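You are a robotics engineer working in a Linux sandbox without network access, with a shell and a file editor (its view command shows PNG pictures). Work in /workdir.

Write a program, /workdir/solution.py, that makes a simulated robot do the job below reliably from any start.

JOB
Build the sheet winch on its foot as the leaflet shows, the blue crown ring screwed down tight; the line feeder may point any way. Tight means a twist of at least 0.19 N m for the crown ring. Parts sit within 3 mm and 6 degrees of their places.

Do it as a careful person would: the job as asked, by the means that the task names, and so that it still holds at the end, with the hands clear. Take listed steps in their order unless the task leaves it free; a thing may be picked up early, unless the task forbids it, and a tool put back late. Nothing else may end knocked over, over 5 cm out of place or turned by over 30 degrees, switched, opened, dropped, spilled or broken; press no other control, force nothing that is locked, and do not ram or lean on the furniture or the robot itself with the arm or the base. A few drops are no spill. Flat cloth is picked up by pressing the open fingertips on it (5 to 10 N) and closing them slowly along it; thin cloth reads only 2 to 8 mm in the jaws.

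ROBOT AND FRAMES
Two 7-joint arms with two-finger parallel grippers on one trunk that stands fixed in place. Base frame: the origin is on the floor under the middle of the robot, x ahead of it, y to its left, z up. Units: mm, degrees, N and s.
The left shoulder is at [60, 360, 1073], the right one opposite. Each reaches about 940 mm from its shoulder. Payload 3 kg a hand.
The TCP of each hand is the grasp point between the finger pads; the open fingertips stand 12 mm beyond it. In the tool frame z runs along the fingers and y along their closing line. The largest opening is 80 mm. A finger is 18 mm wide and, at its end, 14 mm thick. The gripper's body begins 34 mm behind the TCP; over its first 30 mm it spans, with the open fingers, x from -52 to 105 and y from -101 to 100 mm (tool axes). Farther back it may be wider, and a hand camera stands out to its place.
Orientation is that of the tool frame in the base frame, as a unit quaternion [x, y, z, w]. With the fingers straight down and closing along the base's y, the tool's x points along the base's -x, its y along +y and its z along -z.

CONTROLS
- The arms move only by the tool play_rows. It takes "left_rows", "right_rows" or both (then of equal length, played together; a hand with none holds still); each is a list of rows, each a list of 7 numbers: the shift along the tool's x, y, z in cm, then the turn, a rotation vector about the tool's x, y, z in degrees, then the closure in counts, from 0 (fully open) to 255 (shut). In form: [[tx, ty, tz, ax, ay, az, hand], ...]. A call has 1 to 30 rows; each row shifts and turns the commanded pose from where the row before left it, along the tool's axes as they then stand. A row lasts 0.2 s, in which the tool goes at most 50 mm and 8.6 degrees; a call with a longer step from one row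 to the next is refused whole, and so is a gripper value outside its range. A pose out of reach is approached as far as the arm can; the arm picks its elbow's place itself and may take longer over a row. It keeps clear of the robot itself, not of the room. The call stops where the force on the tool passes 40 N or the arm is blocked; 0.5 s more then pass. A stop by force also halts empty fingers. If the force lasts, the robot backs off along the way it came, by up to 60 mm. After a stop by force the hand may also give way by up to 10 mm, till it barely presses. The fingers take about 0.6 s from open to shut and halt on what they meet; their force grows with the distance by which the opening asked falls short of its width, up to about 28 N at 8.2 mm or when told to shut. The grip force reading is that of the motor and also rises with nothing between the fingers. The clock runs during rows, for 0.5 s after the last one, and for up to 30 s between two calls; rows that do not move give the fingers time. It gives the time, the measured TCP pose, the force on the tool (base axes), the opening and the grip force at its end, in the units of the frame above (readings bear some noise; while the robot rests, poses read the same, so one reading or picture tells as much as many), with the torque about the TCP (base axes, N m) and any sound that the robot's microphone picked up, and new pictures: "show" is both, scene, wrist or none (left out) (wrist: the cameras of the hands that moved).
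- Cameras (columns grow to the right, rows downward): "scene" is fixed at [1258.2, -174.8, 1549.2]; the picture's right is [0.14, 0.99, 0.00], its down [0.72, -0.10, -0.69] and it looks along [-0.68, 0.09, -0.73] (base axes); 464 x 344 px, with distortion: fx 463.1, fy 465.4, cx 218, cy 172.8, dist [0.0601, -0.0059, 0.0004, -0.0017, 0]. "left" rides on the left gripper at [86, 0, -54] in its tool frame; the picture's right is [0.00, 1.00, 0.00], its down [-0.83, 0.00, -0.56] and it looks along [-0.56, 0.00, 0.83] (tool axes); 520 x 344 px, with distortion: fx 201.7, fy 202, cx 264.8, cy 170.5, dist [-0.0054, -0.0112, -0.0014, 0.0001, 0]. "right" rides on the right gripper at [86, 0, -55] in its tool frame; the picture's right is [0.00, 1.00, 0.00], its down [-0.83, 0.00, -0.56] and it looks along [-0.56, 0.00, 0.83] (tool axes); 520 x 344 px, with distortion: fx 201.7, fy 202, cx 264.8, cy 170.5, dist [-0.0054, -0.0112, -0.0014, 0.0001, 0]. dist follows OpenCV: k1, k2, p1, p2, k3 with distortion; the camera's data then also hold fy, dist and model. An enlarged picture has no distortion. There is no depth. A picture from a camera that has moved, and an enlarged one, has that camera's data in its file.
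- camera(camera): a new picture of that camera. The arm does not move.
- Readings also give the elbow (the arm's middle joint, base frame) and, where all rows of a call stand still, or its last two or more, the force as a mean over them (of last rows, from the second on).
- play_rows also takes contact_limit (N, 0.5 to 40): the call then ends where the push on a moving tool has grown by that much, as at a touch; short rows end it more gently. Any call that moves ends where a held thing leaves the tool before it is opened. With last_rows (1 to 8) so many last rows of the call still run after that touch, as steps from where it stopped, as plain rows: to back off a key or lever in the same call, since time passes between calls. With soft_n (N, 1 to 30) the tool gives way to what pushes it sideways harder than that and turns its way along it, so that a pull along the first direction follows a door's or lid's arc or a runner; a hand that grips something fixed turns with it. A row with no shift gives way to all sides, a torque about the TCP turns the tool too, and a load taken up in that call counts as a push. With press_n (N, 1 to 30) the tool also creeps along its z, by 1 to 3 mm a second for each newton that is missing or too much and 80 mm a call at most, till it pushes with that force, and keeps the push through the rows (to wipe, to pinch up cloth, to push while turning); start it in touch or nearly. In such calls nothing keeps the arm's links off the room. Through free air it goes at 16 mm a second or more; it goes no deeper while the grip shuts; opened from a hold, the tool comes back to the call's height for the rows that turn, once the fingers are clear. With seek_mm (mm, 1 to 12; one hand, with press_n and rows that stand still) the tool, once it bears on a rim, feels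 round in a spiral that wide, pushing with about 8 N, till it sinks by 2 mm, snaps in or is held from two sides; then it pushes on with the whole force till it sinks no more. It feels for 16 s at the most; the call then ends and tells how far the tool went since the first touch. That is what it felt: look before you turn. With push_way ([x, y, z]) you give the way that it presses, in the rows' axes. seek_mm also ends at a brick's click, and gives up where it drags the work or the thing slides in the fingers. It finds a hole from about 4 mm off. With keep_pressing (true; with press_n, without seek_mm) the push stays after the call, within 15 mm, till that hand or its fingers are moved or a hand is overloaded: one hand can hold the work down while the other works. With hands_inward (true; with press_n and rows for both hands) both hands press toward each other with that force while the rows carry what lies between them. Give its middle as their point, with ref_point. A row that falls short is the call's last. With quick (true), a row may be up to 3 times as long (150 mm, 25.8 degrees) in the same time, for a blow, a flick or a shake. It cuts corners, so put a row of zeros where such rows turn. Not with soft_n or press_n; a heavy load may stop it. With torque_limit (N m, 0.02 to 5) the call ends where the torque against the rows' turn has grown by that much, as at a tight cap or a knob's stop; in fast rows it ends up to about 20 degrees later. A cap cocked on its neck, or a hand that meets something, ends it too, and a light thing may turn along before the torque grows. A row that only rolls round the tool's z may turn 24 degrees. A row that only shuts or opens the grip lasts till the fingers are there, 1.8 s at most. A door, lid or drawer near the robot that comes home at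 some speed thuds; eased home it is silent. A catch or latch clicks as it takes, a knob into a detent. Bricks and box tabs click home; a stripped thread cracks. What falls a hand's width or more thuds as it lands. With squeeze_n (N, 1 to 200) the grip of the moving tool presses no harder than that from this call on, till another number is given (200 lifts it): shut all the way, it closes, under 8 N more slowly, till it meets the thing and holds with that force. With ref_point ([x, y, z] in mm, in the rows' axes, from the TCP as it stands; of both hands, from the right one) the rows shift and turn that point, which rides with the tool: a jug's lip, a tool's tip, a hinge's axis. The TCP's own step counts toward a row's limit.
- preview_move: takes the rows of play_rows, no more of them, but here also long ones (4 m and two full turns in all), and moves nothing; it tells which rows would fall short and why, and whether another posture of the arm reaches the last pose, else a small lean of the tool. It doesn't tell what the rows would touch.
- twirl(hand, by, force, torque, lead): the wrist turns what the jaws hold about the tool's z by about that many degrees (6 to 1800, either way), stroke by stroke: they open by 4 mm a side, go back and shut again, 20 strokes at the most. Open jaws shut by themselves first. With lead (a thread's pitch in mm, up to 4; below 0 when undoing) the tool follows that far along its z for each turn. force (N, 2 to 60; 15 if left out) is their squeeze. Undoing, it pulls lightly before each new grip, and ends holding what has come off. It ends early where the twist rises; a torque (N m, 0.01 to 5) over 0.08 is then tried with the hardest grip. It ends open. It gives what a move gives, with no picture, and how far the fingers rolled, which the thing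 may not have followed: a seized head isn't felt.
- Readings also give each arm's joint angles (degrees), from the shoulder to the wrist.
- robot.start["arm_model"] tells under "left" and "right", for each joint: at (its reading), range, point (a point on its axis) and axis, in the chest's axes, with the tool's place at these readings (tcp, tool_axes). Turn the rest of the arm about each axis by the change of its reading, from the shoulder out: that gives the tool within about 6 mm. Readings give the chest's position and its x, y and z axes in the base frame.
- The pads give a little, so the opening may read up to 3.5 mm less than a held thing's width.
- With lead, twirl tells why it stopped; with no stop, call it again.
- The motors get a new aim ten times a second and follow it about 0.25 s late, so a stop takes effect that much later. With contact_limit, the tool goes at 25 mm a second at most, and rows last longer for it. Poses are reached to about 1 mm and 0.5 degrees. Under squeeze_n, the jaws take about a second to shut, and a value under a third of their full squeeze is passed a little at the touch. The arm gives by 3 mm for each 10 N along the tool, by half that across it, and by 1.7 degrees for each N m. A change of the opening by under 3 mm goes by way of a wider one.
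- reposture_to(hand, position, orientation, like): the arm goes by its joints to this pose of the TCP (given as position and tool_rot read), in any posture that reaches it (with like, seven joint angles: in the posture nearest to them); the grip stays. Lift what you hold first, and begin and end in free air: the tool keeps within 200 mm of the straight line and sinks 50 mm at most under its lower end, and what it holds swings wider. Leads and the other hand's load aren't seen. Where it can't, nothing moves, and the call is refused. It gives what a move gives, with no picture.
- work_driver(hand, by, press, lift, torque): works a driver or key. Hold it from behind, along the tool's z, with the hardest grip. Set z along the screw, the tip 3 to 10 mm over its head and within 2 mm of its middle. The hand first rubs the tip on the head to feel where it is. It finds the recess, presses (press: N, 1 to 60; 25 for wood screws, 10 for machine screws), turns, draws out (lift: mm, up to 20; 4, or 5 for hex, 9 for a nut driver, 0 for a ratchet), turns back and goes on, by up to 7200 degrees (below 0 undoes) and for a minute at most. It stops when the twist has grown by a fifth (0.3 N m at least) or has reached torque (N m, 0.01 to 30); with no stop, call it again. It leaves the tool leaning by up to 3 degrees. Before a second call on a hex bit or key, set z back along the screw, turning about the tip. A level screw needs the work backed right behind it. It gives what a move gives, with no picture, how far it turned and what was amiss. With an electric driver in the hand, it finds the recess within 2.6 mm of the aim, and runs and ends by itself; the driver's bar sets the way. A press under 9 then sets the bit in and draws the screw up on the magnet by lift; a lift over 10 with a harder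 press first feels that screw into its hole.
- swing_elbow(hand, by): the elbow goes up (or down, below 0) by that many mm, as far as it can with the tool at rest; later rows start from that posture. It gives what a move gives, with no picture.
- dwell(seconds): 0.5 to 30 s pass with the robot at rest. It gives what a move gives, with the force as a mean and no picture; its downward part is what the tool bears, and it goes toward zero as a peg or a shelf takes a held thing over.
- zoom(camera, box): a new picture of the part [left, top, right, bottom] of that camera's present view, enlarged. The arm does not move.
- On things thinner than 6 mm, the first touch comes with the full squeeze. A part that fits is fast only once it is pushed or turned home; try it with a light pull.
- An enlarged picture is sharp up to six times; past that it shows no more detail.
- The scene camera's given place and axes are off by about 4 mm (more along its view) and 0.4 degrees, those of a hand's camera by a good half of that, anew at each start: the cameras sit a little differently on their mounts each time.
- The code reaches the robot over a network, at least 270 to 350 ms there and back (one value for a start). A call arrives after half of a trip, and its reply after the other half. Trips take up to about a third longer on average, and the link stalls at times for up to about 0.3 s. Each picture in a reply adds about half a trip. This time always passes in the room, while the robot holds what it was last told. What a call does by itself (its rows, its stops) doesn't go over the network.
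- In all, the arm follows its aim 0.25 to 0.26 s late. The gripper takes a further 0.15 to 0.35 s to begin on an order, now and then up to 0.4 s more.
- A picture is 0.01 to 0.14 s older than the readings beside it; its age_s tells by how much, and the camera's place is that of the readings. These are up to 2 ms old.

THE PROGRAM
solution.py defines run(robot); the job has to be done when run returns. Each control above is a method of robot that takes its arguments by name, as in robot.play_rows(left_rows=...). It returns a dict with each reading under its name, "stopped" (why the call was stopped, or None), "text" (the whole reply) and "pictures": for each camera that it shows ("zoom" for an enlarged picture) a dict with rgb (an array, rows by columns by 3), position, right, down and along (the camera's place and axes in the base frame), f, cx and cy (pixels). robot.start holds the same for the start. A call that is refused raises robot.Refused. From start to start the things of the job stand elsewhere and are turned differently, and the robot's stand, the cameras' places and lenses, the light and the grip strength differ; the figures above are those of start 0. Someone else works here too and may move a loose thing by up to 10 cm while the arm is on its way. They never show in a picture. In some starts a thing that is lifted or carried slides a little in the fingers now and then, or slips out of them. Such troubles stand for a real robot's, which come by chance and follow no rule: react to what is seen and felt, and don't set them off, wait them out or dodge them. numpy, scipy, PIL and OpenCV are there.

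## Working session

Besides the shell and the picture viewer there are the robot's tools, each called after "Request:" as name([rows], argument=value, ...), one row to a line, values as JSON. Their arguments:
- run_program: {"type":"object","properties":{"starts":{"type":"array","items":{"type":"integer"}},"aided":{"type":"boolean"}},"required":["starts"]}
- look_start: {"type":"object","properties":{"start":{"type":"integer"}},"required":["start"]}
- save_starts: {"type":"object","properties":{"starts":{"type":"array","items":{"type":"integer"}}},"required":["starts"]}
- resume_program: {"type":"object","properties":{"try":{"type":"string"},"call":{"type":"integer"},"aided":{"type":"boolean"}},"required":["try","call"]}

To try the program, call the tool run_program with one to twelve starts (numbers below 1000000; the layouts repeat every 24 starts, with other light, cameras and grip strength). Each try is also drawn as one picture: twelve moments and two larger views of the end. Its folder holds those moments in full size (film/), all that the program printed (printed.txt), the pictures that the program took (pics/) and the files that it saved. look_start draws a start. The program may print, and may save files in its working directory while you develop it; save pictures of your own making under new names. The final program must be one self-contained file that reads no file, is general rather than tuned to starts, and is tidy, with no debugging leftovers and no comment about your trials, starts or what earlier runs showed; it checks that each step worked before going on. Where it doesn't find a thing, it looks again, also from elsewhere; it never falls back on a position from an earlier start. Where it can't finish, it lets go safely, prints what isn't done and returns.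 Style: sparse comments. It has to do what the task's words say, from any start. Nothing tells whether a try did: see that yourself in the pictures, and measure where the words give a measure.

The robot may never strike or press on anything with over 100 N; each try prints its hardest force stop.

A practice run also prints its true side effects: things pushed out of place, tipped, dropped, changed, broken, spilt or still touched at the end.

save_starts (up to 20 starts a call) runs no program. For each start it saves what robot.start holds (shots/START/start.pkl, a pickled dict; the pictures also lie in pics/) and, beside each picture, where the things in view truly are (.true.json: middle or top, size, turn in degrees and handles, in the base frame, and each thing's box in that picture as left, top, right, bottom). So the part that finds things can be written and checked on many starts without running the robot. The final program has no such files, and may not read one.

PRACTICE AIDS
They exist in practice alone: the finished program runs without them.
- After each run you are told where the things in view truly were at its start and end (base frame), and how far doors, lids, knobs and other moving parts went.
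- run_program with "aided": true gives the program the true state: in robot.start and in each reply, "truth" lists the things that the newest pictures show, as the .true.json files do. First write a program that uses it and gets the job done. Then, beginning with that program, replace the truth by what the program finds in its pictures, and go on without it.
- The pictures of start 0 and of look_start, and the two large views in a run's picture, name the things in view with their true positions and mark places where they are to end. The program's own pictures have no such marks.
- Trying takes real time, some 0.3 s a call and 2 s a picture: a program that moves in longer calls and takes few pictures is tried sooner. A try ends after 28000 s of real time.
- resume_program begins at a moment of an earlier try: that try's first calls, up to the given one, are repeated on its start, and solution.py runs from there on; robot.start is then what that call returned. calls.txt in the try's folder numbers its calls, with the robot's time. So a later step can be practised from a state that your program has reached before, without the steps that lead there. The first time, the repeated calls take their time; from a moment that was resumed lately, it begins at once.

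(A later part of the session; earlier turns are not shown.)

```bash
cd /workdir && cat dev/p4_arm.py dev/p5_plan.py
```

```text
# ---------------------------------------------------------------- arms

# Balls of the forearm: share of the way from the wrist to the elbow, offset along the wrist's axis, radius.
FOREARM = np.array([[0, 20, 46], [0, -35, 50], [0, -85, 48], [0.18, -85, 38], [0.36, -60, 45], [0.58, 0, 60], [0.8, 0, 62]])
LINK_RADII = np.r_[FOREARM[:, 2], 50, 46]


class Arm:
    """One arm: its kinematics, its readings and the pose that it was last told."""

    def __init__(self, robot, side):
        self.robot, self.side = robot, side
        self.sign = 1 if side == "right" else -1
        start = robot.start
        model = start["arm_model"][side]
        chest = frame(start["chest position"], np.transpose(start["chest axes"]))
        self.zero = np.array(model["at"])
        self.limits = np.array(model["range"]).T
        self.pivots = apply(chest, np.array(model["point"]))
        self.axes = np.array(model["axis"]) @ chest[:3, :3].T
        self.zero_tool = chest @ frame(model["tcp"], np.transpose(model["tool_axes"]))
        self.shoulder = self.pivots[0]
        self.closure = 0
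        self.mount_error = np.eye(4)
        self.lens = start["pictures"][side]
        self.foot = self.held = None
        self.bias = np.zeros(3)
        self.read(start)
        self.aim = self.pose

    def read(self, reply):
        side = self.side
        self.reply = reply
        self.pose = frame(reply[side + "_position"] + self.bias, Rotation.from_quat(reply[side + "_tool_rot"]).as_matrix())
        self.force = np.array(reply.get(side + "_mean force", reply[side + "_wrist_force"]))
        self.opening = reply[side + "_opening"]
        self.joints = np.array(reply[side + "_joint angles"])
        return reply

    def angles(self, poses):
        """Yaw, lean and tilt, with the yaw wound into the wrist's range."""
        axes = DOWN @ poses[..., :3, :3]
        angles = np.degrees(np.stack([np.arctan2(axes[..., 0, 1], axes[..., 1, 1]), np.arcsin(np.clip(axes[..., 2, 1], -1, 1)),
                                      np.arctan2(-axes[..., 2, 0], axes[..., 2, 2])], -1))
        low = 70 * self.sign - 180
        angles[..., 0] = (angles[..., 0] - low) % 360 + low
        return angles

    def forward(self, joints):
        pose = np.tile(np.eye(4), (len(joints), 1, 1))
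        pivots, axes = [], []
        for i, (pivot, axis) in enumerate(zip(self.pivots, self.axes)):
            pivots.append(pose[:, :3, :3] @ pivot + pose[:, :3, 3])
            axes.append(pose[:, :3, :3] @ axis)
            rotation = spin(np.outer(joints[:, i] - self.zero[i], axis))
            pose = pose @ frame(pivot - rotation @ pivot, rotation)
        return pose @ self.zero_tool, np.stack(pivots, 1), np.stack(axes, 1)

    def links(self, joints):
        """Centres of the balls that stand for the forearm and the wrist."""
        tools, pivots, axes = self.forward(joints)
        wrist, elbow = pivots[:, 5:6], pivots[:, 3:4]
        forearm = wrist + FOREARM[:, :1] * (elbow - wrist) + FOREARM[:, 1:2] * axes[:, 5:6]
        return np.concatenate([forearm, apply(tools, np.outer([-235, -175], UP))], 1)

    def solve(self, poses):
        """Joint angles with the elbow straight up, and the degrees left to the nearest limit."""
        way = poses[:, :3, 3] - 220 * poses[:, :3, 2] - self.shoulder
        joints = np.tile([0.0, 20, 0, 100, 0, 60, 0], (len(poses), 1))
        joints[:, 0] = self.sign * np.degrees(np.arctan2(way[:, 1], way[:, 0]))
        joints[:, 6] = joints[:, 0] - self.sign * self.angles(poses)[:, 0]
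        for _ in range(14):
            at, pivots, axes = self.forward(joints)
            error = np.c_[(poses[:, :3, 3] - at[:, :3, 3]) / 300,
                          np.radians(rotation_vector(poses[:, :3, :3] @ at[:, :3, :3].transpose(0, 2, 1)))]
            rates = np.concatenate([np.cross(axes, at[:, None, :3, 3] - pivots) / 300, axes], 2)
            rates[:, 2] = 0
            square = rates.transpose(0, 2, 1) @ rates + 0.002 * np.eye(6)
            step = np.degrees(rates @ np.linalg.solve(square, error[..., None]))[..., 0]
            joints = np.clip(joints + step / np.maximum(1, np.abs(step).max(1, keepdims=True) / 25), *self.limits)
        room = np.minimum(joints - self.limits[0], self.limits[1] - joints)
        room[:, 3] = np.minimum(joints[:, 3] - 30, room[:, 3])
        return joints, np.where(norm(error) < 0.01, room.min(1), -90)

    def play(self, poses, **options):
        """Runs the tool through these poses. Returns why it stopped, or None."""
        for first in range(0, len(poses), 30):
            rows = []
            for pose in poses[first:first + 30]:
                step = inverse(self.aim) @ pose
                rows.append([*(step[:3, 3] / 10).tolist(), *rotation_vector(step[:3, :3]).tolist(), self.closure])
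                self.aim = pose
            reply = self.read(self.robot.play_rows(**{self.side + "_rows": rows}, **options))
            if reply["stopped"] or "press_n" in options or "soft_n" in options:
                self.aim = self.pose
            if reply["stopped"]:
                return reply["stopped"]
        return None

    def spaced(self, corners, step, ease=True):
        """Rows' poses along these corners, at most `step` mm apart."""
        corners = np.array(corners)
        values = np.c_[corners[:, :3, 3], self.angles(corners)]
        legs = np.diff(values, axis=0)
        ends = np.r_[0, np.cumsum(np.maximum(norm(legs[:, :3]) / step, np.abs(legs[:, 3:]).sum(1) / 8) + 1e-6)]
        count = int(np.ceil(ends[-1])) + (2 if ease and ends[-1] > 1 else 0)
        weights = np.minimum(1, np.minimum(np.arange(count) + 1, count - np.arange(count)) / (3 if ease else 1))
        places = np.cumsum(weights) / weights.sum() * ends[-1]
        values = np.stack([np.interp(places, ends, column) for column in values.T], 1)
        return tool_pose(values[:, :3], values[:, 3:])

    def move(self, pose, step=40, **options):
        return self.play(self.spaced([self.aim, pose], step, ease=step > 10), **options)

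    def set_opening(self, width):
        self.closure = int(np.clip(round(255 * (1 - width / 80)), 0, 255))

    def fingers(self, width, **options):
        self.set_opening(width)
        return self.play([self.aim] * 2, **options)

    def go(self, pose):
        """A move through free air."""
        if norm(pose[:3, 3] - self.aim[:3, 3]) > 0.5 or norm(self.angles(pose) - self.angles(self.aim)) > 0.5:
            self.expect(self.move(pose))
        if norm(pose[:3, 3] - self.pose[:3, 3]) > 10:
            self.aim = self.pose
            raise Trouble(f"the {self.side} arm fell short")

    def swing(self, pose, joints):
        """A long move through free air. It goes by the joints, since the elbow wanders in long rows."""
        if np.abs(joints - self.joints).max() > 15:
            orientation = Rotation.from_matrix(pose[:3, :3]).as_quat().tolist()
            try:
                reply = self.read(self.robot.reposture_to(hand=self.side, position=(pose[:3, 3] - self.bias).tolist(),
                                                          orientation=orientation, like=joints.tolist()))
                self.aim = self.pose if reply["stopped"] else pose
                self.expect(reply["stopped"])
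            except self.robot.Refused:
                pass
        self.go(pose)

    def grip(self):
        """The grip that it has on the held part."""
        return Grip(inverse(self.held.pose), self.opening + 1, play=9)

    def expect(self, stopped):
        if stopped:
            raise Trouble(f"the {self.side} arm stopped: {stopped}")

    def creep(self, pose, limit):
        """A short, guarded move that makes up for the arm's present lag."""
        lag = self.aim @ inverse(self.pose)
        lag = frame(self.aim[:3, 3] - self.pose[:3, 3] + pose[:3, 3], lag[:3, :3] @ pose[:3, :3])
        return self.move(lag, 4.5, contact_limit=limit)

    def picture(self, box):
        reply = self.robot.zoom(camera=self.side, box=[int(round(value)) for value in box])
        picture = Picture(reply["pictures"]["zoom"], self)
        # The tool's reading has a steady offset that the camera's place does not share.
        change = 0.2 * (picture.tool - self.pose)[:3, 3]
        self.bias, self.pose = self.bias + change, shifted(self.pose, change)
        return picture

    def look(self, points, margin=20, detail=2.6):
        """An enlarged picture round these points, with at most `detail` pixels to the millimetre."""
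        local = apply(inverse(self.pose @ CAMERA), points)
        depth = np.maximum(local[:, 2:], 30)
        pixels = [self.lens["cx"], self.lens["cy"]] + self.lens["f"] * local[:, :2] / depth
        size = np.array(self.lens["rgb"].shape[1::-1])
        span = np.ptp(pixels, axis=0) + 2 * margin * self.lens["f"] / depth.mean()
        span = size * np.clip(max(*span / size, self.lens["f"] / depth.mean() / detail), 0.18, 1)
        low = np.clip((pixels.max(0) + pixels.min(0) - span) / 2, 0, size - span)
        return self.picture([*low, *low + span])


# ---------------------------------------------------------------- planning

@dataclass(eq=False)
class Grip:
    """The tool's pose in a part's frame, the part's width there, and the room between it and the open fingers."""
    tool: np.ndarray
    width: float
    cost: float = 0
    play: float = 10

    @property
    def opening(self):
        return self.width + self.play


def pinch(tilt, floor, ahead=0):
    """Tool pose with the pads on the z axis and the fingers' lowest corner at the height `floor`."""
    cos, sin = np.cos(np.radians(tilt)), np.sin(np.radians(tilt))
    return tool_pose([7 * sin + ahead * cos, 0, floor + 12 * cos + 9 * abs(sin)], [0, 0, tilt])


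def round_grips(width, floor, tilts=(-15, 0, 10, 20, 25, 30, 35, 42, 50), ahead=0):
    return [Grip(pinch(tilt, floor, ahead), width, 0.08 * abs(tilt - 5) + 0.2 * max(tilt - 30, 0)) for tilt in tilts]


def side_grips(kind, width, heights):
    """Grips across a part on its side, at these heights along its axis. The tilted ones can stand it up."""
    grips = []
    for height in heights:
        lying = inverse(frame([height, 0, width / 2]) @ turn("y", -90.0))
        grips += [Grip(lying @ turn("z", yaw) @ pinch(tilt, max(width / 2 - 9, 1)), width, 3)
                  for yaw, tilt in ((0.0, -32), (0.0, -27), (0.0, 0), (180.0, 0), (180.0, 44), (180.0, 50))]
    if kind is not SHAFT:
        lying = inverse(frame([kind.height / 2, 0, width / 2]) @ turn("y", -90.0))
        grips += [Grip(lying @ turn("z", 90.0) @ pinch(0, max(width / 2 - 9, 1.5), ahead), kind.height, 8) for ahead in (-6, 0, 6)]
    return grips


def feeder_grips():
    """Grips across the feeder's ring, its arm and its leg, from either face."""
    over = overturn(FEEDER)
    grips = []
    for tilt, side in grid(np.arange(-60, 61, 10), [0, 180]):
        cost = 0.08 * abs(tilt)
        grips += [Grip(face @ turn("z", side + spun) @ pinch(tilt, floor), 42, cost + abs(spun) / 30 + (floor > 0))
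                  for face in (np.eye(4), over) for spun, floor in grid(np.arange(-54, 55, 18), [-2, 2])]
        grips += [Grip(face @ frame([x, 0, 0]) @ turn("z", side) @ pinch(tilt, floor), 12.4, cost + 5)
                  for face, x, floor in ((np.eye(4), 37, -2), (over, 38, 2), (over, 43, 14), (over, 43, 21))]
    return grips


@lru_cache
def cramped_feeder_grips():
    """Leaning grips across the feeder's ring, and grips with one finger in its bore."""
    grips = []
    for face, side in product((np.eye(4), overturn(FEEDER)), (0, 180)):
        grips += [Grip(face @ turn("z", side + spun) @ frame(4 * UP) @ turn("x", lean) @ pinch(tilt, -3), 42, 10 + abs(lean) / 2, 6)
                  for spun, lean, tilt in grid(np.arange(-54, 55, 9), [-8, -4, 0, 4, 8], np.arange(-30, 31, 5))]
        grips += [Grip(face @ turn("z", way) @ frame([0, 15.5, 0]) @ turn("z", float(side)) @ pinch(tilt, 1.5), 10.9, 12, 6)
                  for way, tilt in grid(np.arange(-45, 226, 15), [-10, 0, 10])]
    return grips


GRIPS = {PIN: round_grips(10, 12.5, ahead=4), GEAR: round_grips(37, 2.5, ahead=4), THRUST: round_grips(50, 2),
         CAGE: round_grips(39.5, 6), SPACER: round_grips(37, 2), JAW: round_grips(44, 19.5),
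         DRUM: round_grips(56.5, 56, (0, 15, 30, 40, 50)), SHAFT: round_grips(21, 128),
         CROWN: round_grips(47.5, 4), FEEDER: feeder_grips()}
SIDE_GRIPS = {PIN: side_grips(PIN, 10, (16, 20)), SHAFT: side_grips(SHAFT, 14, (85, 105)),
              **{kind: side_grips(kind, GRIPS[kind][0].width, [kind.height / 2 + 3]) for kind in (GEAR, THRUST, CAGE, SPACER, CROWN)}}
FINE_SPINS = turn("z", circling(120))
SPINS = FINE_SPINS[::4]


@lru_cache
def hand_balls(opening):
    return np.vstack([box.balls(radius) + [0, 0, 0, 2 * (i < 5)] for i, (box, radius) in enumerate(hand_boxes(opening))])


def gaps(centres, radii, things, limit):
    """For each row of balls, the least gap to these things, cut off at `limit`."""
    least = np.full(len(centres), float(limit))
    for thing in things:
        least = np.minimum(least, (thing.distance(centres, limit + radii.max()) - radii).min(1))
    return least


def hand_gaps(tools, opening, things, limit):
    balls = hand_balls(round(opening))
    return gaps(apply(tools, balls[:, :3]), balls[:, 3], things, limit)


def raised(poses, height):
    return shifted(poses, np.maximum(height - poses[..., 2, 3], 0)[..., None] * UP)


def link_gaps(arm, joints, things, limit):
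    centres = arm.links(joints)
    return np.minimum(gaps(centres, LINK_RADII, things, limit), (centres[..., 2] - LINK_RADII).min(1) - TABLE)


def reach_costs(arm, tools, things, slack=0):
    """Grows as the arm nears a joint's limit or a thing; infinite where it cannot stand."""
    joints, room = arm.solve(tools)
    gap = link_gaps(arm, joints, things, 40)
    return np.where((gap > 10 - slack) & (room > 3 - slack), 0.25 * np.maximum(25 - room, 0) + 0.3 * (40 - gap), np.inf)


def stand_costs(arm, poses, grips, things, lifts=0, slack=0):
    """For each pose of a part and each grip, the cost of coming down to it and rising from it."""
    tools = shifted(poses[:, None] @ np.array([grip.tool for grip in grips]), np.multiply.outer(lifts, UP)).reshape(-1, 4, 4)
    openings = np.tile([grip.opening for grip in grips], len(poses))
    costs = np.where(tools[:, 2, 2] < -0.4, 0.01 * np.abs(arm.angles(tools)[:, 0] - arm.angles(arm.aim)[0]), np.inf)
    for opening in np.unique(openings):
        balls, rows = hand_balls(round(opening)), np.flatnonzero((openings == opening) & np.isfinite(costs))
        for batch in np.array_split(rows, 1 + len(rows) // 400) if len(rows) else ():
            lowest = (apply(tools[batch], balls[:, :3])[..., 2] - balls[:, 3]).min(1)
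            gap = hand_gaps(tools[batch], opening, things, 12)
            costs[batch] += np.where(np.minimum(gap, lowest - TABLE) > 0.9 - slack, 0.8 * (12 - gap) + 12 / np.maximum(gap, 1), np.inf)
    for stands in (tools, raised(tools, 990)):
        rows = np.flatnonzero(np.isfinite(costs))
        if len(rows):
            costs[rows] += reach_costs(arm, stands[rows], things, slack)
    return costs.reshape(len(poses), -1)


@dataclass
class Goal:
    """Where a part is to go: its poses, any of which will do, and how far above them its guide begins."""
    poses: np.ndarray
    entry: float = 0
    post: Thing = None

    def drop(self, grip):
        """How far above its seat the part must be let go, for the hand to stay clear of the post."""
        if self.post is None:
            return 0
        drops = np.arange(self.entry, -2, -2).clip(0)
        clear = hand_gaps(shifted(self.poses[0] @ grip.tool, drops[:, None] * UP), grip.opening, [self.post], 9) > 2.5
        return drops[max(np.cumprod(clear).sum() - 1, 0)]

    def costs(self, arm, kind, grips, things, slack=0):
        """The cost for each of the poses and each grip, and for each grip the height at which it lets go."""
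        drops = np.array([self.drop(grip) for grip in grips], float)
        costs = stand_costs(arm, self.poses, grips, things, drops, slack)
        for extra in (15, 30):
            stuck = np.flatnonzero(np.isinf(costs).all(0) & (drops + 7 <= self.entry))
            if len(stuck):
                drops[stuck] += 3
                costs[:, stuck] = extra + stand_costs(arm, self.poses, [grips[i] for i in stuck], things, drops[stuck], slack)
        costs[:, drops > max(self.entry - 5, 0)] = np.inf
        return costs + drops * (0.25 if kind is DRUM else 0.02), drops


@dataclass(eq=False)
class Pick:
    """A way to take a part; `pose` is the part's pose with the spin that suits the grip."""
    arm: Arm
    grip: Grip
    pose: np.ndarray
    cost: float

    @property
    def tool(self):
        return self.pose @ self.grip.tool


def picks(arm, part, things, tried, cramped):
    """The ways in which an arm can take a part; `cramped` ones leave less room. Those like the ones `tried` cost more."""
    kind = part.kind
    tipped = kind in SIDE_GRIPS and 25 < slant(part.pose) < 155
    poses = part.pose[None] if kind is FEEDER else part.pose @ FINE_SPINS[::6 if tipped else 2]
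    if kind in REVERSIBLE and tipped:
        poses = np.concatenate([poses, poses @ overturn(kind)])
    grips = GRIPS[kind] + SIDE_GRIPS.get(kind, []) * int(tipped)
    if cramped:
        grips = [Grip(grip.tool, grip.width, grip.cost + 8, 5) for grip in grips] + (cramped_feeder_grips() if kind is FEEDER else [])
    costs = stand_costs(arm, poses, grips, things)
    for earlier in tried:
        tools = poses[:, None] @ np.array([grip.tool for grip in grips])
        costs += 10 * (earlier.arm is arm) * (np.abs(tools - earlier.tool)[..., :3, :3].max((2, 3)) < 0.4)
    return [Pick(arm, grip, pose, cost + grip.cost) for grip, cost, pose in zip(grips, costs.min(0), poses[costs.argmin(0)])
            if np.isfinite(cost) and hand_gaps(grip.tool[None], grip.opening, [Thing(kind, np.eye(4))], 5)[0] > 1.2]


def routes(options, kind, goal_for, things):
    """For each arm and each pose of its goal, the best pick that gets a part there: (cost, pick, pose), best first."""
    found = []
    for arm in dict.fromkeys(pick.arm for pick in options):
        own, goal = [pick for pick in options if pick.arm is arm], goal_for(arm)
        costs = goal.costs(arm, kind, [pick.grip for pick in own], things)[0] + [pick.cost for pick in own]
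        found += [(row.min(), own[row.argmin()], pose) for row, pose in zip(costs, goal.poses) if np.isfinite(row.min())]
    return sorted(found, key=lambda route: route[0])


def rests_aside(kind):
    """Groups of poses in which a part can be set down, the handiest first."""
    yaws = circling(18)
    if kind is FEEDER:
        return [laid(kind, pitch, yaws) for pitch in (-19.5, 90, 180)]
    return [standing(yaws)] * (kind is not SHAFT) + [laid(kind, -side_pitch(kind), yaws)] * (kind in SIDE_GRIPS)


def covers(upper, lower):
    """Whether one thing is in the way of lifting another."""
    return upper.distance(lower.rim() + np.arange(6, 50, 3)[:, None, None] * UP, 1).min() < -1.5
```

```bash
cd /workdir && sed -n 1,270p dev/p6_job.py
```

```text
# ---------------------------------------------------------------- the job

POST = Kind("post", [Tube(0, 13, 0, 148.2)], 13, 149)
POST_TOP, CROWN_HOME, LEAD, TWIST = 148.2, 141, 1.5, 0.3
# Each part with its seat in the foot's frame: the offset from the post and the height of its underside.
STEPS = [(PIN, -37, 12), (PIN, 37, 12), (GEAR, -37, 22), (GEAR, 37, 22), (THRUST, 0, 41), (CAGE, 0, 49),
         (SPACER, 0, 71), (CAGE, 0, 81), (DRUM, 0, 24), (JAW, 0, 104), (FEEDER, 0, 131), (SHAFT, 0, 22),
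         (CROWN, 0, 145)]


class Builder:
    def __init__(self, robot):
        self.robot = robot
        self.arms = [Arm(robot, "right"), Arm(robot, "left")]
        self.active = self.arms[0]
        self.foot = self.bench = None
        self.around, self.loose, self.built, self.tried = [], [], [], []
        self.first_pictures, self.first_things = {}, []
        self.handled = None
        self.tight = False

    def things(self, but=None):
        return [thing for thing in (self.foot, *self.around, *self.loose, *self.built) if thing and thing is not but]

    def other(self, arm):
        return self.arms[arm is self.arms[0]]

    # -------- moving

    def park(self, arm):
        pose = tool_pose([360, -350 * arm.sign, 1290], [0, 0, 0])
        if norm(arm.aim[:3, 3] - pose[:3, 3]) > 10:
            self.travel(arm, pose)

    def use(self, arm):
        self.park(self.other(arm))
        self.active = arm

    def travel(self, arm, goal):
        """Up, across and down, as high as the hand and its load need."""
        balls = hand_balls(round(max(arm.opening, 80 * (1 - arm.closure / 255))))
        if arm.held:
            balls = np.vstack([balls, np.pad(arm.held.rim(), ((0, 0), (0, 1)))])
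        ways = []
        for height in range(900, 1250, 25):
            corners = raised(np.array([arm.aim, goal]), height)
            joints, room = arm.solve(corners)
            path = np.linspace(joints[0] + arm.joints - arm.solve(arm.aim[None])[0][0], joints[1], 50)
            centres = apply(arm.forward(path)[0], balls[:, :3])
            gap = min(gaps(centres, balls[:, 3], self.things(), 25).min(), centres[..., 2].min() - TABLE - 70,
                      link_gaps(arm, path, self.things(), 35).min() - 10)
            ways.append((gap - 100 * (room.min() < 0), corners, joints[1]))
            if ways[-1][0] >= 25:
                break
        _, corners, joints = max(ways, key=lambda way: way[0])
        arm.go(corners[0])
        arm.swing(corners[1], joints)
        arm.go(goal)

    def view(self, arm, thing, bearing, slope=30, distance=260, margin=20):
        """A picture of a thing from about this bearing (the hand's yaw) and slope from the vertical, or None."""
        angles = grid(circling(24), [0], np.arange(-20, 56, 8))
        tools = tool_pose(np.zeros(3), angles)
        cameras, things = tools @ CAMERA, self.things(thing)
        tools = raised(shifted(tools, thing.centre - distance * cameras[:, :3, 2] - cameras[:, :3, 3]), 925)
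        costs = np.abs((angles[:, 0] - bearing + 180) % 360 - 180) / 15 + np.abs(180 - slant(cameras) - slope) / 4
        costs += reach_costs(arm, tools, things) + np.where(hand_gaps(tools, 80, things, 30) > 20, 0, np.inf)
        best = np.argsort(costs)[:25]
        costs = costs[best] + [25 * hidden(thing.face() + UP, (tool @ CAMERA)[:3, 3], things).mean() for tool in tools[best]]
        if not np.isfinite(costs.min()):
            return None
        self.travel(arm, tools[best[costs.argmin()]])
        return arm.look(thing.rim(), margin)

    # -------- finding

    def missing(self):
        """The kind of each part whose place is not known."""
        needed, known = [step[0] for step in STEPS], [thing.kind for thing in self.loose + self.built]
        return [kind for kind in PARTS for _ in range(needed.count(kind) - known.count(kind))]

    def look_over(self, shift):
        pictures = {}
        for arm in (self.active, self.other(self.active)):
            self.use(arm)
            arm.set_opening(80)
            for x, yaw, tilt in ((450, 0, 22), (780, 180 * arm.sign, 32)):
                tool = tool_pose(np.zeros(3), [yaw, 0, tilt])
                eye = (x + shift[0], -arm.sign * (140 + shift[1]), 1170)
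                self.travel(arm, shifted(tool, eye - (tool @ CAMERA)[:3, 3]))
                for left, top in product((65, 255), (0, 112)):
                    pictures[eye, left, top] = arm.picture([left, top, left + 200, top + 132])
        return pictures

    def survey(self):
        """Looks over the whole bench with both hand cameras, and from other places while something is missing."""
        self.loose = [part for part in self.loose if part is not self.handled]
        for shift in ((0, 0), (25, 70), (-25, -70)):
            taken = self.look_over(shift)
            pictures = list(taken.values())
            if not (all(arm.foot for arm in self.arms) or self.find_foot(pictures)):
                continue
            overhead = Overhead(pictures, self.foot.place, 540)
            self.around, self.loose = ([thing for thing in group if self.in_place(thing, pictures)]
                                       for group in (self.around, self.loose))
            if not self.find_surroundings(overhead):
                continue
            if SHAFT in self.missing():
                self.find_shaft(pictures)
            if taken.keys() == self.first_pictures.keys():
                self.find_moved([picture.news(self.first_pictures[key]) for key, picture in taken.items()])
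            for kind in dict.fromkeys(self.missing()):
                self.find_upright(overhead, kind)
            if not self.first_pictures:
                self.first_pictures, self.first_things = taken, self.things()
                rims = np.vstack([thing.rim() for thing in self.things()])
                self.bench = cv2.convexHull(rims[rims[:, 2] < TABLE + 5, :2].astype(np.float32))
            if not self.missing():
                return
        if not self.first_pictures:
            raise Trouble("the foot, the leaflet or the parts block is not in sight")

    def in_place(self, thing, pictures):
        others = self.things(thing)
        seen = refine(thing, pictures, [0.7, 0.7, 0, 0, 0, 0], others, rounds=5)
        return seen.match > 0.28 and off_colour(seen, pictures, others) < 0.15

    def find_foot(self, pictures):
        """Finds the foot, and measures it closely with each hand camera, which it also serves to calibrate."""
        found = Overhead(pictures, (650, 0), 520).find(FOOT, standing(np.arange(0, 180, 3)), 4, [])
        if not found:
            return False
        self.foot = found[0]
        for arm in (self.active, self.other(self.active)):
            self.use(arm)
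            views, fingers = [], []
            for bearing, slope, opening in ((0, 38, 80), (70, 30, 50), (130, 22, 24), (195, 5, 80)):
                arm.set_opening(opening)
                views += filter(None, [self.view(arm, self.foot, bearing * arm.sign, slope, 380, 0)])
                if opening < 80:
                    arm.fingers(opening)
                    fingers.append(arm.look(apply(arm.pose, Pads(opening).lines[:, :3]), 8, 6))
            foot = calibrate(arm, self.foot, views, fingers)
            if foot.match < 0.35:
                return False
            arm.foot = foot
        self.foot = self.active.foot
        return True

    def fixture(self, kind):
        return next((thing for thing in self.around if thing.kind is kind), None)

    def find_surroundings(self, overhead):
        def facing(guess):
            return -400 < apply(inverse(guess.pose), self.foot.place[None])[0, 1] < -100

        yaw = rotation_vector(self.foot.pose[:3, :3])[2]
        for kind, yaws, plausible in ((LEAFLET, yaw + grid([0, 180], np.arange(-12, 13, 1.5)).sum(1), facing),
                                      (BLOCK, circling(120), bool),
                                      (PUMP, [0], lambda guess: norm(guess.place - self.foot.place) > 300)):
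            if not self.fixture(kind):
                found = overhead.find(kind, standing(yaws), 4, self.things(), plausible)
                self.around += found[:1] or [thing for thing in self.first_things if thing.kind is kind]
        return self.fixture(LEAFLET) and self.fixture(BLOCK)

    def find_shaft(self, pictures):
        """Looks for the shaft in its hole in the parts block."""
        guess = Thing(SHAFT, self.fixture(BLOCK).pose @ frame([10, 0, 4]))
        seen = refine(guess, pictures, [1, 1, 0, 0, 0, 0], self.things(), rounds=6)
        if seen.match < 0.36:
            views = self.views(guess)
            seen = refine(guess, views, [1.5, 1.5, 0, 0, 0, 0], self.things())
        self.loose += [seen] * (seen.match > 0.3)

    def find_upright(self, overhead, kind):
        """Adds the parts of a kind that lie as they were laid out. All that is not plain to see gets a close look."""
        count = self.missing().count(kind) * (kind is not SHAFT)
        guesses = overhead.find(kind, RING_RESTS if kind is FEEDER else standing(), count + 3, self.things()) if count else []
        sure = [guess for guess in guesses[:count] if guess.match > 0.36 and kind is not FEEDER and not self.first_pictures]
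        self.loose += sure
        studied = []
        for guess in guesses:
            if len(sure) + sum(part.match > 0.42 for part in studied) < count and not clashes(guess, sure + studied):
                studied += filter(None, [self.study(guess)])
        self.loose += sorted(studied, key=lambda part: -part.match)[:count - len(sure)]

    def find_moved(self, news):
        """Looks for missing parts, however they lie, where the bench has changed since it was first seen."""
        steps = np.arange(-450, 451, 6)
        spots = grid(steps, steps, [12, 42, 70, 98, 126, 154]) + self.foot.place
        low = spots[:, 2] < TABLE + 20
        near = np.min([thing.distance(spots, 20) for thing in self.things() if thing.kind is not LEAFLET], axis=0) < 20
        spots = spots[low | near]
        spots = spots[[cv2.pointPolygonTest(self.bench, tuple(spot[:2]), True) > -130 for spot in spots]]
        for _ in range(6):
            if not self.missing():
                return
            merits = newness(spots, news, [thing for thing in self.things() if thing not in self.first_things])
            spot = spots[np.argmax(merits * np.where(spots[:, 2] < TABLE + 20, 1, 0.7))]
            if merits.max() < 0.04:
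                return
            spots = spots[norm(spots - spot) > 35]
            views = self.views(Thing(SPOT, frame(spot)), 15 + max(np.hypot(kind.radius, kind.height / 2) for kind in self.missing()))
            fits = filter(None, (hunt(kind, spot, views, news, self.things()) for kind in set(self.missing())))
            self.loose += [fit for fit in sorted(fits, key=lambda fit: fit.match)[-1:] if fit.match > 0.5]

    def views(self, thing, margin=30):
        """Close views from three sides."""
        arm = min(self.arms, key=lambda arm: norm(arm.shoulder - thing.place) - 100 * (arm is self.active))
        self.use(arm)
        arm.set_opening(80)
        return list(filter(None, (self.view(arm, thing, bearing * arm.sign, 28, 260, margin) for bearing in (20, 110, 200))))

    def study(self, guess):
        """A part's whole pose from close by, or None if it is not there."""
        views, others = self.views(guess), self.things()
        seen = (fit_feeder if guess.kind is FEEDER else fit_round)(guess, views, others)
        return seen if seen.match > 0.27 and off_colour(seen, views, others) < 0.15 else None

    # -------- handling

    def take(self, part, pick):
        arm, grip, others = pick.arm, pick.grip, self.things(part)
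        self.use(arm)
        self.tried.append(pick)
        self.handled = part
        posed, tool = Thing(part.kind, pick.pose), pick.tool
        way = unit(UP - tool[2, 1] * tool[:3, 1])
        depth = np.clip((posed.rim() @ way).max() - tool[:3, 3] @ way + 14, 10, 45)
        arm.fingers(grip.opening)
        self.travel(arm, shifted(tool, (depth + 22) * way))
        picture = arm.look(posed.rim())
        spread = [2, 2, 0.7, 1.5, 1.5, 1.5] if part.kind is FEEDER else [2, 2, 0, 0, 0, yaw_spread(posed) / 3]
        seen = refine(posed, [picture], spread, others)
        if seen.match < 0.2 or off_colour(seen, [picture], others) > 0.2:
            raise Trouble(f"the {part.kind.name} is not where it was")
        tool = seen.pose @ grip.tool
        for gap in (depth + 4, 5, 0):
            if arm.creep(shifted(tool, gap * way), 6) and (gap or norm((arm.pose - tool)[:3, 3]) > 2.5):
                raise Trouble(f"the fingers met something on their way to the {part.kind.name}")
        arm.expect(arm.fingers(0))
        if abs(arm.opening + 1 - grip.width) > 3:
            arm.fingers(grip.opening)
            raise Trouble(f"the fingers missed the {part.kind.name}")
        self.loose.remove(part)
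        held = inverse(arm.pose) @ seen.pose
        arm.held = Thing(part.kind, shifted(held, [0, inverse(grip.tool)[1, 3] - held[1, 3], 0]))
        arm.expect(arm.move(shifted(arm.aim, 30 * way), 8))

    def look_in_hand(self, arm):
        """Measures how the part sits between the fingers. Returns how far its edges have moved."""
        picture = arm.look(apply(arm.pose, arm.held.rim()), 15)
        before = Thing(arm.held.kind, picture.tool @ arm.held.pose)
        pivot = frame(apply(picture.tool, 5 * UP[None])[0]) @ turn("z", arm.angles(arm.pose)[0])
        yaw = float(before.kind is FEEDER or before.lying)
        seen = refine(before, [picture], [0.6, 0.3, 0.5, 0.5, 0.7, yaw], self.things(), pivot)
        pitches = np.arange(-40.0, 41, 10) if seen.match < 0.3 else [0.0]
        slid = max((refine(Thing(before.kind, pivot @ turn("y", pitch) @ inverse(pivot) @ before.pose), [picture],
                           [0.6, 0.3, 3, 1 + yaw, 3.5, yaw], self.things(), pivot, 14) for pitch in pitches),
                   key=lambda fit: fit.match)
        if slid.match > seen.match + (0.07 if len(pitches) == 1 else 0.12):
            seen = slid
        if seen.match < 0.15:
            return np.inf
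        arm.held = Thing(seen.kind, inverse(picture.tool) @ seen.pose)
        return norm(apply(seen.pose @ inverse(before.pose), before.rim()) - before.rim()).max()

    def hover(self, arm, goal):
```

```bash
cd /workdir && sed -n 270,520p dev/p6_job.py; cat dev/debug.py; cat dev/fault.json
```

```text
    def hover(self, arm, goal):
        """Brings the held part over its goal. Returns the pose that it is to get, and the height at which to let go."""
        for _ in range(3):
            costs, (drop,) = goal.costs(arm, arm.held.kind, [arm.grip()], self.things(), slack=1.5)
            if np.isinf(costs).all():
                raise Trouble(f"the {arm.held.kind.name} cannot reach its place as it is held")
            pose = goal.poses[costs.argmin()]
            over = shifted(pose @ arm.grip().tool, (goal.entry + 18) * UP)
            if norm((over - arm.pose)[:3, 3]) > 15 or np.abs(over - arm.pose)[:3, :3].max() > 0.15:
                self.travel(arm, over)
            if self.look_in_hand(arm) < 4:
                return pose, drop
        raise Trouble(f"the {arm.held.kind.name} is not as it was between the fingers")

    def release(self, arm):
        arm.held = None
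        arm.expect(arm.fingers(arm.opening + 10))
        arm.go(shifted(arm.aim, 40 * UP))

    def lower(self, arm, pose, entry, drop):
        """Lowers the held part along its guide; if it catches, lifts it again and returns False."""
        tool, aim = pose @ arm.grip().tool, drop or -2.5

        def height():
            return (arm.pose @ arm.held.pose)[2, 3] - pose[2, 3]

        stopped = (arm.creep(shifted(tool, (entry + 9) * UP), 6) or arm.creep(shifted(tool, (entry + 3) * UP), 6)
                   or arm.creep(shifted(tool, aim * UP), 8))
        if stopped and arm.opening > 5 and max(entry - 4, drop + 3) < height() < entry + 4:
            arm.play([arm.aim] * 3, press_n=9, seek_mm=4, push_way=(-UP @ arm.pose[:3, :3]).tolist())
            if drop + 2 < height() < entry - 3:
                arm.creep(shifted(arm.pose, (aim - height()) * UP), 8)
        if arm.opening < 5:
            raise Trouble(f"the {arm.held.kind.name} slipped out")
        if height() < drop + 2.5:
            return True
        arm.expect(arm.move(shifted(arm.pose, (entry + 18 - height()) * UP), 8))
        return False

    def insert(self, arm, goal):
        for _ in range(3):
            pose, drop = self.hover(arm, goal)
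            if self.lower(arm, pose, goal.entry, drop):
                self.release(arm)
                return pose
        raise Trouble(f"the {arm.held.kind.name} does not go into its place")

    def set_down(self, arm, pose):
        """Lowers the held part over this pose until it touches, and lets go."""
        tool = pose @ arm.grip().tool
        if not arm.creep(shifted(tool, 6 * UP), 4):
            arm.creep(shifted(tool, -6 * UP), 3)
        self.release(arm)

    def free_spots(self, rests, part):
        """These poses of a part, moved to roomy spots of bare bench that both arms reach well."""
        spots = apply(self.foot.pose, grid(np.arange(-300, 301, 10), np.arange(-300, 301, 10), [0]))
        room = np.min([[cv2.pointPolygonTest(self.bench, tuple(spot[:2]), True) + 10 for spot in spots],
                       *(thing.distance(spots + 5 * UP, 130) for thing in self.things(part))], axis=0)
        room -= norm(Thing(part.kind, rests[0]).rim()[:, :2]).max()
        merit = np.where(room > 5, np.minimum(room, 40) - 0.08 * norm(spots[:, :2] - [500, 0]), -np.inf)
        poses = []
        while len(poses) < 4 * len(rests) and np.isfinite(merit.max()):
            spot = spots[merit.argmax()]
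            merit[norm(spots - spot) < 70] = -np.inf
            poses.extend(shifted(rests, spot * [1, 1, 0]))
        return np.array(poses)

    def routes(self, part, goal_for, instead_of=None, cramped=False):
        things = self.things(instead_of or part)
        options = [pick for arm in self.arms for pick in picks(arm, part, things, self.tried, cramped)]
        return routes(options, part.kind, goal_for, things)

    def routes_aside(self, part, rests, instead_of=None, cramped=False):
        goal = Goal(self.free_spots(rests, instead_of or part))
        return self.routes(part, lambda arm: goal, instead_of, cramped) if len(goal.poses) else []

    def plan_aside(self, part, wanted):
        """A pick and a pose on bare bench for a part. A `wanted` one goes where it can be taken onward, if it can."""
        ways = rests_aside(part.kind)
        for cramped in (False, True):
            fallback = None
            for index, rests in enumerate(ways):
                for _, pick, pose in self.routes_aside(part, rests, None, cramped)[:24:3]:
                    moved = Thing(part.kind, pose)
                    if (not wanted or self.routes(moved, self.seat, part)
                            or any(self.routes_aside(moved, handier, part) for handier in ways[:index])):
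                        return pick, pose
                    fallback = fallback or (pick, pose)
            if fallback:
                return fallback
        return None

    def set_aside(self, part, wanted=False):
        """Moves a part to bare bench. Returns whether there was a way."""
        plan = self.plan_aside(part, wanted)
        if not plan:
            return False
        pick, pose = plan
        self.take(part, pick)
        centre = frame(Thing(part.kind, pose).centre)
        pose, _ = self.hover(pick.arm, Goal(centre @ turn("z", np.array([0.0, -10, 10])) @ inverse(centre) @ pose))
        self.set_down(pick.arm, pose)
        seen = self.study(Thing(part.kind, pose))
        if not seen:
            raise Trouble(f"the {part.kind.name} is not where it was set down")
        self.loose.append(seen)
        return True

    # -------- building

    def seat(self, arm):
        """The goal of the next part, as this arm sees the foot."""
        kind, x, z = STEPS[len(self.built)]
        poses = arm.foot.pose @ frame([x, 0, z]) @ (FINE_SPINS if x else SPINS)
        return Goal(poses, {PIN: 22, GEAR: 39}.get(kind, POST_TOP) - z, None if x else Thing(POST, arm.foot.pose))

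    def seated(self, part, but=None):
        """Looks whether a part sits in this pose, from other sides too if it does not seem so."""
        arm, others = self.active, self.things(but)
        bearing = arm.angles(arm.aim)[0]
        for side in (0, 100, -100):
            views = list(filter(None, [self.view(arm, part, bearing + side, 45, 220)]))
            seen = refine(part, views, [0.25, 0.25, 2, 0, 0, 3 * (part.kind is FEEDER)], others, part.pose)
            if seen.match > 0.25 and abs(seen.place[2] - part.place[2]) < 2.5 and off_colour(seen, views, others) < 0.2:
                return True
        return False

    def advance(self):
        """Fits the next part, or else moves what stands in the way of that."""
        kind = STEPS[len(self.built)][0]
        parts = [thing for thing in self.loose if thing.kind is kind]
        if not parts:
            for feeder in self.loose:
                if feeder.kind is FEEDER and not self.tried and self.set_aside(feeder):
                    break
            raise Trouble(f"the {kind.name} is not in sight")
        for thing in self.loose:
            on_foot = thing not in parts and self.foot.distance(thing.rim(), 9).min() < 3
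            on_part = any(covers(thing, part) and not covers(part, thing) for part in parts if part is not thing)
            if (on_part or on_foot) and self.set_aside(thing):
                return
        plans = ([(*route, part) for part in parts for route in self.routes(part, self.seat)[:1]]
                 or [(*route, part) for part in parts for route in self.routes(part, self.seat, cramped=True)[:1]])
        if not plans:
            return self.make_way(parts[0])
        _, pick, _, part = min(plans, key=lambda plan: plan[0])
        self.take(part, pick)
        part = Thing(kind, self.insert(pick.arm, self.seat(pick.arm)))
        if not self.seated(part):
            raise Trouble(f"the {kind.name} does not sit in its place")
        self.built.append(part)
        self.tried.clear()

    def make_way(self, part):
        """Lays a part so that it can be taken to its seat, or else moves its nearest neighbour."""
        if not self.set_aside(part, wanted=True):
            gaps_to = {thing: thing.distance(part.rim(), 99).min() for thing in self.loose if thing is not part}
            if not any(gaps_to[thing] < 80 and self.set_aside(thing) for thing in sorted(gaps_to, key=gaps_to.get)):
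                raise Trouble(f"no grip suits the {part.kind.name}")

    def twirl(self, height, **options):
        """Turns the crown ring, which sits at this height on the post. Returns the robot's reply."""
        grip = GRIPS[CROWN][1]
        seats = {arm: arm.foot.pose @ frame(height * UP) @ SPINS for arm in self.arms}
        costs = {arm: stand_costs(arm, seats[arm], [grip], self.things(self.built[-1])) for arm in self.arms}
        arm = min(self.arms, key=lambda arm: costs[arm].min() - 5 * (arm is self.active))
        tool = seats[arm][costs[arm].argmin()] @ grip.tool
        self.use(arm)
        arm.fingers(grip.opening + 6)
        self.travel(arm, shifted(tool, 35 * UP))
        for gap in (20, 5, 0):
            arm.expect(arm.creep(shifted(tool, gap * UP), 6))
        reply = arm.read(self.robot.twirl(hand=arm.side, lead=LEAD * np.sign(options["by"]), **options))
        arm.aim = arm.pose
        arm.fingers(72)
        arm.go(shifted(arm.aim, 40 * UP))
        return reply

    def tighten(self):
        """Runs the crown ring down lightly, sees that it is home, and then tightens it."""
        home = Thing(CROWN, self.active.foot.pose @ frame(CROWN_HOME * UP))
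        self.twirl(STEPS[-1][2] - 1, by=1400)
        if not self.seated(home, self.built[-1]):
            self.twirl(CROWN_HOME + 2, by=-1200)
            raise Trouble("the crown ring does not run down its thread")
        for _ in range(4):
            reply = self.twirl(CROWN_HOME, by=360, torque=TWIST)
            if "torque asked for" in (reply["stopped"] or "") and abs(reply["fingers rolled"]) < 10:
                self.tight = True
                return
        raise Trouble("the crown ring does not get tight")

    def free_hand(self):
        """Sets down what the hand still holds, on bare bench or else where it came from."""
        arm = self.active
        arm.aim = arm.pose
        arm.play([arm.aim] * 3)
        if arm.held and arm.opening > 5:
            part = Thing(arm.held.kind, arm.pose @ arm.held.pose)
            as_held = shifted(part.pose, np.r_[-part.centre[:2], TABLE - part.rim()[:, 2].min()])
            pose = self.tried[-1].pose
            for rests in (*rests_aside(part.kind), turn("z", circling(18)) @ as_held):
                poses = self.free_spots(rests, part)
                costs = stand_costs(arm, poses, [arm.grip()], self.things()) if len(poses) else np.array(np.inf)
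                if np.isfinite(costs.min()):
                    pose = poses[costs.argmin()]
                    break
            self.travel(arm, shifted(pose @ arm.grip().tool, 30 * UP))
            self.look_in_hand(arm)
            self.set_down(arm, pose)
        arm.held = None

    def recover(self):
        """Frees the hand, sees whether the part has got into its seat after all, and looks over the bench."""
        self.free_hand()
        if len(self.built) < len(STEPS):
            kind = STEPS[len(self.built)][0]
            if self.tried and kind is not FEEDER and norm((self.active.pose[:3, 3] - self.foot.place)[:2]) < 200:
                part = Thing(kind, self.seat(self.active).poses[0])
                if self.seated(part):
                    self.built.append(part)
                    self.tried.clear()
            self.survey()

    def run(self):
        trouble, tries = Trouble("nothing has been seen yet"), 0
        while not self.tight and tries < 10:
            count = len(self.built)
            try:
                if trouble:
                    self.recover()
                trouble = self.advance() if len(self.built) < len(STEPS) else self.tighten()
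            except (Trouble, self.robot.Refused) as error:
                trouble = error
            tries = 0 if len(self.built) > count else tries + 1
        for last in (self.free_hand, *(partial(self.park, arm) for arm in self.arms)):
            try:
                last()
            except (Trouble, self.robot.Refused) as error:
                print("While clearing the hands:", error)
        if not self.tight:
            left = [kind.name for kind, _, _ in STEPS[len(self.built):]]
            print(f"Not done: {', '.join(left + ['tightening the crown ring'])}. Last trouble: {trouble}")


def run(robot):
    Builder(robot).run()


# ======== development wrapper (not part of the final program)
import time as _time, traceback as _tb, pickle as _pk, os as _os, json as _json
np.set_printoptions(precision=1, suppress=True, linewidth=220)
_D = dict(n=0, t=0.0, depth=0, log=open("log.txt", "w", buffering=1), jl=open("joints.txt", "w", buffering=1), ov=0, troubles=-1, msgs=[], truth=[], t0=_time.time())


def _log(*a):
    print("%6.1f #%-4d" % (_D["t"], _D["n"]) + " " * _D["depth"], *a, file=_D["log"])


def _fmt(v):
    if isinstance(v, Thing):
        return "%s@%s tilt%.0f m%.2f" % (v.kind.name, v.place, slant(v.pose), v.match)
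    if isinstance(v, Arm):
        return v.side
    if isinstance(v, Kind):
        return v.name
    if isinstance(v, Pick):
        return "pick(%s w%.0f play%.0f %s c%.0f)" % (v.arm.side, v.grip.width, v.grip.play, _fmt(v.tool), v.cost)
    if isinstance(v, Grip):
        return "grip(w%.0f)" % v.width
    if isinstance(v, np.ndarray) and v.shape == (4, 4):
        return "%s%s" % (v[:3, 3], Rotation.from_matrix(DOWN @ v[:3, :3]).as_euler("ZXY", degrees=True).round() * [-1, 1, 1])
    if isinstance(v, (float, np.floating)):
        return "%.2f" % v
    if isinstance(v, (list, tuple)) and len(v) < 5:
        return "(" + ", ".join(_fmt(x) for x in v) + ")"
    if isinstance(v, (int, str, bool, np.bool_, type(None))):
        return str(v)
    return type(v).__name__


def _truth():
    return " ".join("%s%s t%s" % (t["name"].split()[-1][:4], [round(c) for c in t.get("centre", [])], t.get("tilt")) for t in _D["truth"]
                    if t.get("tilt") and t["name"] != "leaflet")


class _Robot:
    def __init__(self, robot):
        self._r, self.start, self.Refused = robot, robot.start, robot.Refused

    def __getattr__(self, name):
        f = getattr(self._r, name)

        def call(**k):
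            try:
                r = f(**k)
            except self.Refused as e:
                _log("REFUSED", name, str(e)[:300])
                raise
            _D["n"] += 1
            _D["t"] = r.get("time", _D["t"])
            if r.get("truth"):
                _D["truth"] = r["truth"]
            side = "left" if "left_rows" in k or k.get("hand") == "left" else "right"
            if side + "_elbow" in r and name != "zoom":
                T = frame(r[side + "_position"], Rotation.from_quat(r[side + "_tool_rot"]).as_matrix())
                sh = np.array([60, 360 if side == "left" else -360, 0]); w = (T[:3, 3] - 230 * T[:3, 2] - sh)[:2]; e = (np.array(r[side + "_elbow"]) - sh)[:2]
                print("%6.1f #%d" % (_D["t"], _D["n"]), side[0], name[0], _fmt(T), np.array(r[side + "_joint angles"]).round(), np.array(r[side + "_elbow"]).round(),
                      "off %.0f" % ((w[0] * e[1] - w[1] * e[0]) / norm(w)), file=_D["jl"])
            opts = {a: b for a, b in k.items() if not a.endswith("_rows")}
            if name != "zoom" and (name != "reposture_to" and set(opts) - {"contact_limit"} or r.get("stopped") or "sound" in r.get("text", "")):
                extra = [l for l in r["text"].split("\n") if not l.startswith(("left", "right", "chest", "time", "truth"))]
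                _log("·", name[:5], side[0], opts, "p", r.get(side + "_position"), "F", r.get(side + "_wrist_force"), "o", r.get(side + "_opening"),
                     "STOP " + r["stopped"][:40] if r.get("stopped") else "", " | ".join(extra)[:400])
            return r
        return call


def _wrap(cls, name):
    f = getattr(cls, name)

    def g(self, *a, **k):
        _log(">", name, ", ".join(_fmt(x) for x in a), k or "")
        if name == "recover":
            _D["troubles"] += 1
        _D["depth"] += 1
        t0 = _time.process_time()
        try:
            r = f(self, *a, **k)
        except Exception as e:
            if e is not _D.get("last"):
                _D["last"] = e
                _log("!!", name, repr(e), "truth:", _truth())
                _D["msgs"].append("%d:%s" % (len(self.built), str(e)[-45:]))
            raise
        finally:
            _D["depth"] -= 1
        if r is not None or _time.process_time() - t0 > 3:
            _log("<", name, _fmt(r), "cpu%.0f" % (_time.process_time() - t0))
        if name == "survey":
            _log("seen", " ".join("%s(%.0f,%.0f t%.0f m%.0f)" % (t.kind.name.split()[-1][:4], *t.place[:2], slant(t.pose), 100 * t.match) for t in self.around + self.loose))
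        return r
    setattr(cls, name, g)


def _overlay(p, thing, others):
    im = np.ascontiguousarray(p.rgb[:, :, ::-1]).copy()
    o = Outline(p, thing, [thing, p.hand, *others])
    for (u, v), w in zip(p.project(apply(thing.pose, o.points)), norm(o.pattern)):
        cv2.circle(im, (int(u * 4), int(v * 4)), 4, (255, 0, 255) if w > .5 else (255, 255, 0), -1, cv2.LINE_AA, 2)
    return im


_refine = refine


def refine(thing, pictures, spread, others=(), about=None, rounds=10):
    r = _refine(thing, pictures, spread, others, about, rounds)
    if 0 < len(pictures) <= 4 and r.kind is not FEEDER_RING and not _D.get('quiet'):
        _D["ov"] += 1
        _log("~ ov%03d" % _D["ov"], _fmt(r), "moved", r.place - thing.place)
        cv2.imwrite("ov%03d.jpg" % _D["ov"], _overlay(pictures[0], r, others))
        with open("ov%03d.pkl" % _D["ov"], "wb") as f:
            _pk.dump(dict(pics=[dict(jpg=cv2.imencode(".png", p.rgb)[1], given=p.given, lens=p.lens, tool=p.tool, mount=p.arm.mount_error, opening=p.arm.opening, side=p.arm.side)
                                for p in pictures], kind=thing.kind.name, start=thing.pose, result=r.pose, spread=spread, about=about,
                          others=[(t.kind.name, t.pose) for t in others], truth=_D["truth"]), f)
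    return r


for _n in [n for n in vars(Builder) if not n.startswith("_") and n not in
           ("things", "other", "park", "use", "seat", "free_spots", "run", "view", "travel", "routes", "routes_aside", "find_upright", "find_surroundings", "release", "missing", "fixture", "in_place", "find_shaft", "look_over")]:
    if callable(getattr(Builder, _n)):
        _wrap(Builder, _n)


_creep, _fingers = Arm.creep, Arm.fingers


def _c(self, pose, limit):
    r = _creep(self, pose, limit)
    _log("creep to", pose[:3, 3], "err", self.pose[:3, 3] - pose[:3, 3], rotation_vector(self.pose[:3, :3] @ pose[:3, :3].T), "lag", self.pose[:3, 3] - self.aim[:3, 3], "F", self.force)
    return r


def _f(self, width, **k):
    r = _fingers(self, width, **k)
    _log("fingers", width, "->", self.opening, _fmt(self.pose), "F", self.force)
    return r


Arm.creep, Arm.fingers = _c, _f
_calibrate = calibrate


def calibrate(arm, *a):
    r = _calibrate(arm, *a)
    _log("cal", arm.side, _fmt(r), arm.mount_error[:3, 3], rotation_vector(arm.mount_error[:3, :3]) * 10,
         [round(float(o.score(o.picture.pads.pose[None])[0] / o.weight), 2) for o in [Outline(p, p.pads) for p in a[2]]])
    return r


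_FAULTS = _json.load(open("/workdir/dev/fault.json")) if _os.path.exists("/workdir/dev/fault.json") else {}
_take, _hunt, _newness = Builder.take, hunt, newness


def _dump(p):
    return dict(jpg=cv2.imencode(".png", p.rgb)[1], given=p.given, lens=p.lens, tool=p.tool, mount=p.arm.mount_error, opening=p.arm.opening, side=p.arm.side)


def hunt(kind, spot, views, news, others):
    t0 = _time.process_time()
    _D["quiet"] = True
    r = _hunt(kind, spot, views, news, others)
    _D["quiet"] = False
    _D["ov"] += 1
    _log("hunt ov%03d" % _D["ov"], kind.name, spot, "->", _fmt(r), r and r.centre, "cpu%.0f" % (_time.process_time() - t0), "truth:", _truth())
    if r:
        cv2.imwrite("ov%03d.jpg" % _D["ov"], _overlay(views[0], r, others))
    with open("ov%03d.pkl" % _D["ov"], "wb") as f:
        near = [p for p in news if p.covers(spot[None])[0]]
        _pk.dump(dict(pics=[_dump(p) for p in views], news=[dict(_dump(p), field=p.fields[0].astype(np.float16)) for p in near], kind=kind.name, spot=spot, start=frame(spot),
                      result=r.pose if r else frame(spot), others=[(t.kind.name, t.pose) for t in others], truth=_D["truth"]), f)
    return r


def newness(spots, news, explained):
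    r = _newness(spots, news, explained)
    _log("newness", spots[r.argmax()], "%.2f" % r.max())
    return r


def _faulty_take(self, part, pick):
    _take(self, part, pick)
    step = str(len(self.built))
    if step in _D["faults"] and part.kind is STEPS[len(self.built)][0]:
        share, arm = _D["faults"].pop(step), pick.arm
        tool = raised(arm.aim, 900 + max(part.kind.height - 20, 0))
        tool[:2, 3] += share * (self.foot.place - tool[:3, 3])[:2]
        _log("FAULT", part.kind.name, share, tool[:3, 3])
        self.travel(arm, tool)
        arm.fingers(min(arm.opening + 12, 80))
        arm.fingers(0)
        raise Trouble("injected drop")


Builder.take = _faulty_take


class _Enough(Exception):
    pass


_advance = Builder.advance


def _limited(self):
    if len(self.built) >= _D["faults"].get("stop", 99):
        raise _Enough()
    return _advance(self)


Builder.advance = _limited
_recover = Builder.recover


def _bounded(self):
    _D.setdefault("rec", []).append(len(self.built))
    if _D["rec"].count(len(self.built)) > 5:
        raise _Enough()
    return _recover(self)


Builder.recover = _bounded


def run(robot):
    key = _os.getcwd().split("start")[-1].strip("/")
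    _D["faults"] = _FAULTS.get(key, {})
    _log("key", key, _os.getcwd())
    b = Builder(_Robot(robot))
    try:
        b.run()
    except _Enough:
        pass
    except Exception:
        _log(_tb.format_exc())
        print(_tb.format_exc()[-300:])
    _log("end; real %.0f s, cpu %.0f s" % (_time.time() - _D["t0"], _time.process_time()))
    print("built", len(b.built), "tight", b.tight, "t", _D["t"], _D["msgs"])
{"2": {"0": 0.3, "3": 0.6, "5": 0.4, "11": 0.5},
 "3": {"1": 0.5, "4": 0.6, "8": 0.3, "10": 0.4},
 "4": {"0": 0.7, "7": 0.6, "9": 0.5, "12": 0.6},
 "5": {"1": 0.2, "2": 0.8, "6": 0.5, "11": 0.2},
 "15": {"0": 0.5, "5": 0.7, "10": 0.6},
 "11": {"0": 0, "1": 0.6, "7": 0.2, "11": 0.7}}
```

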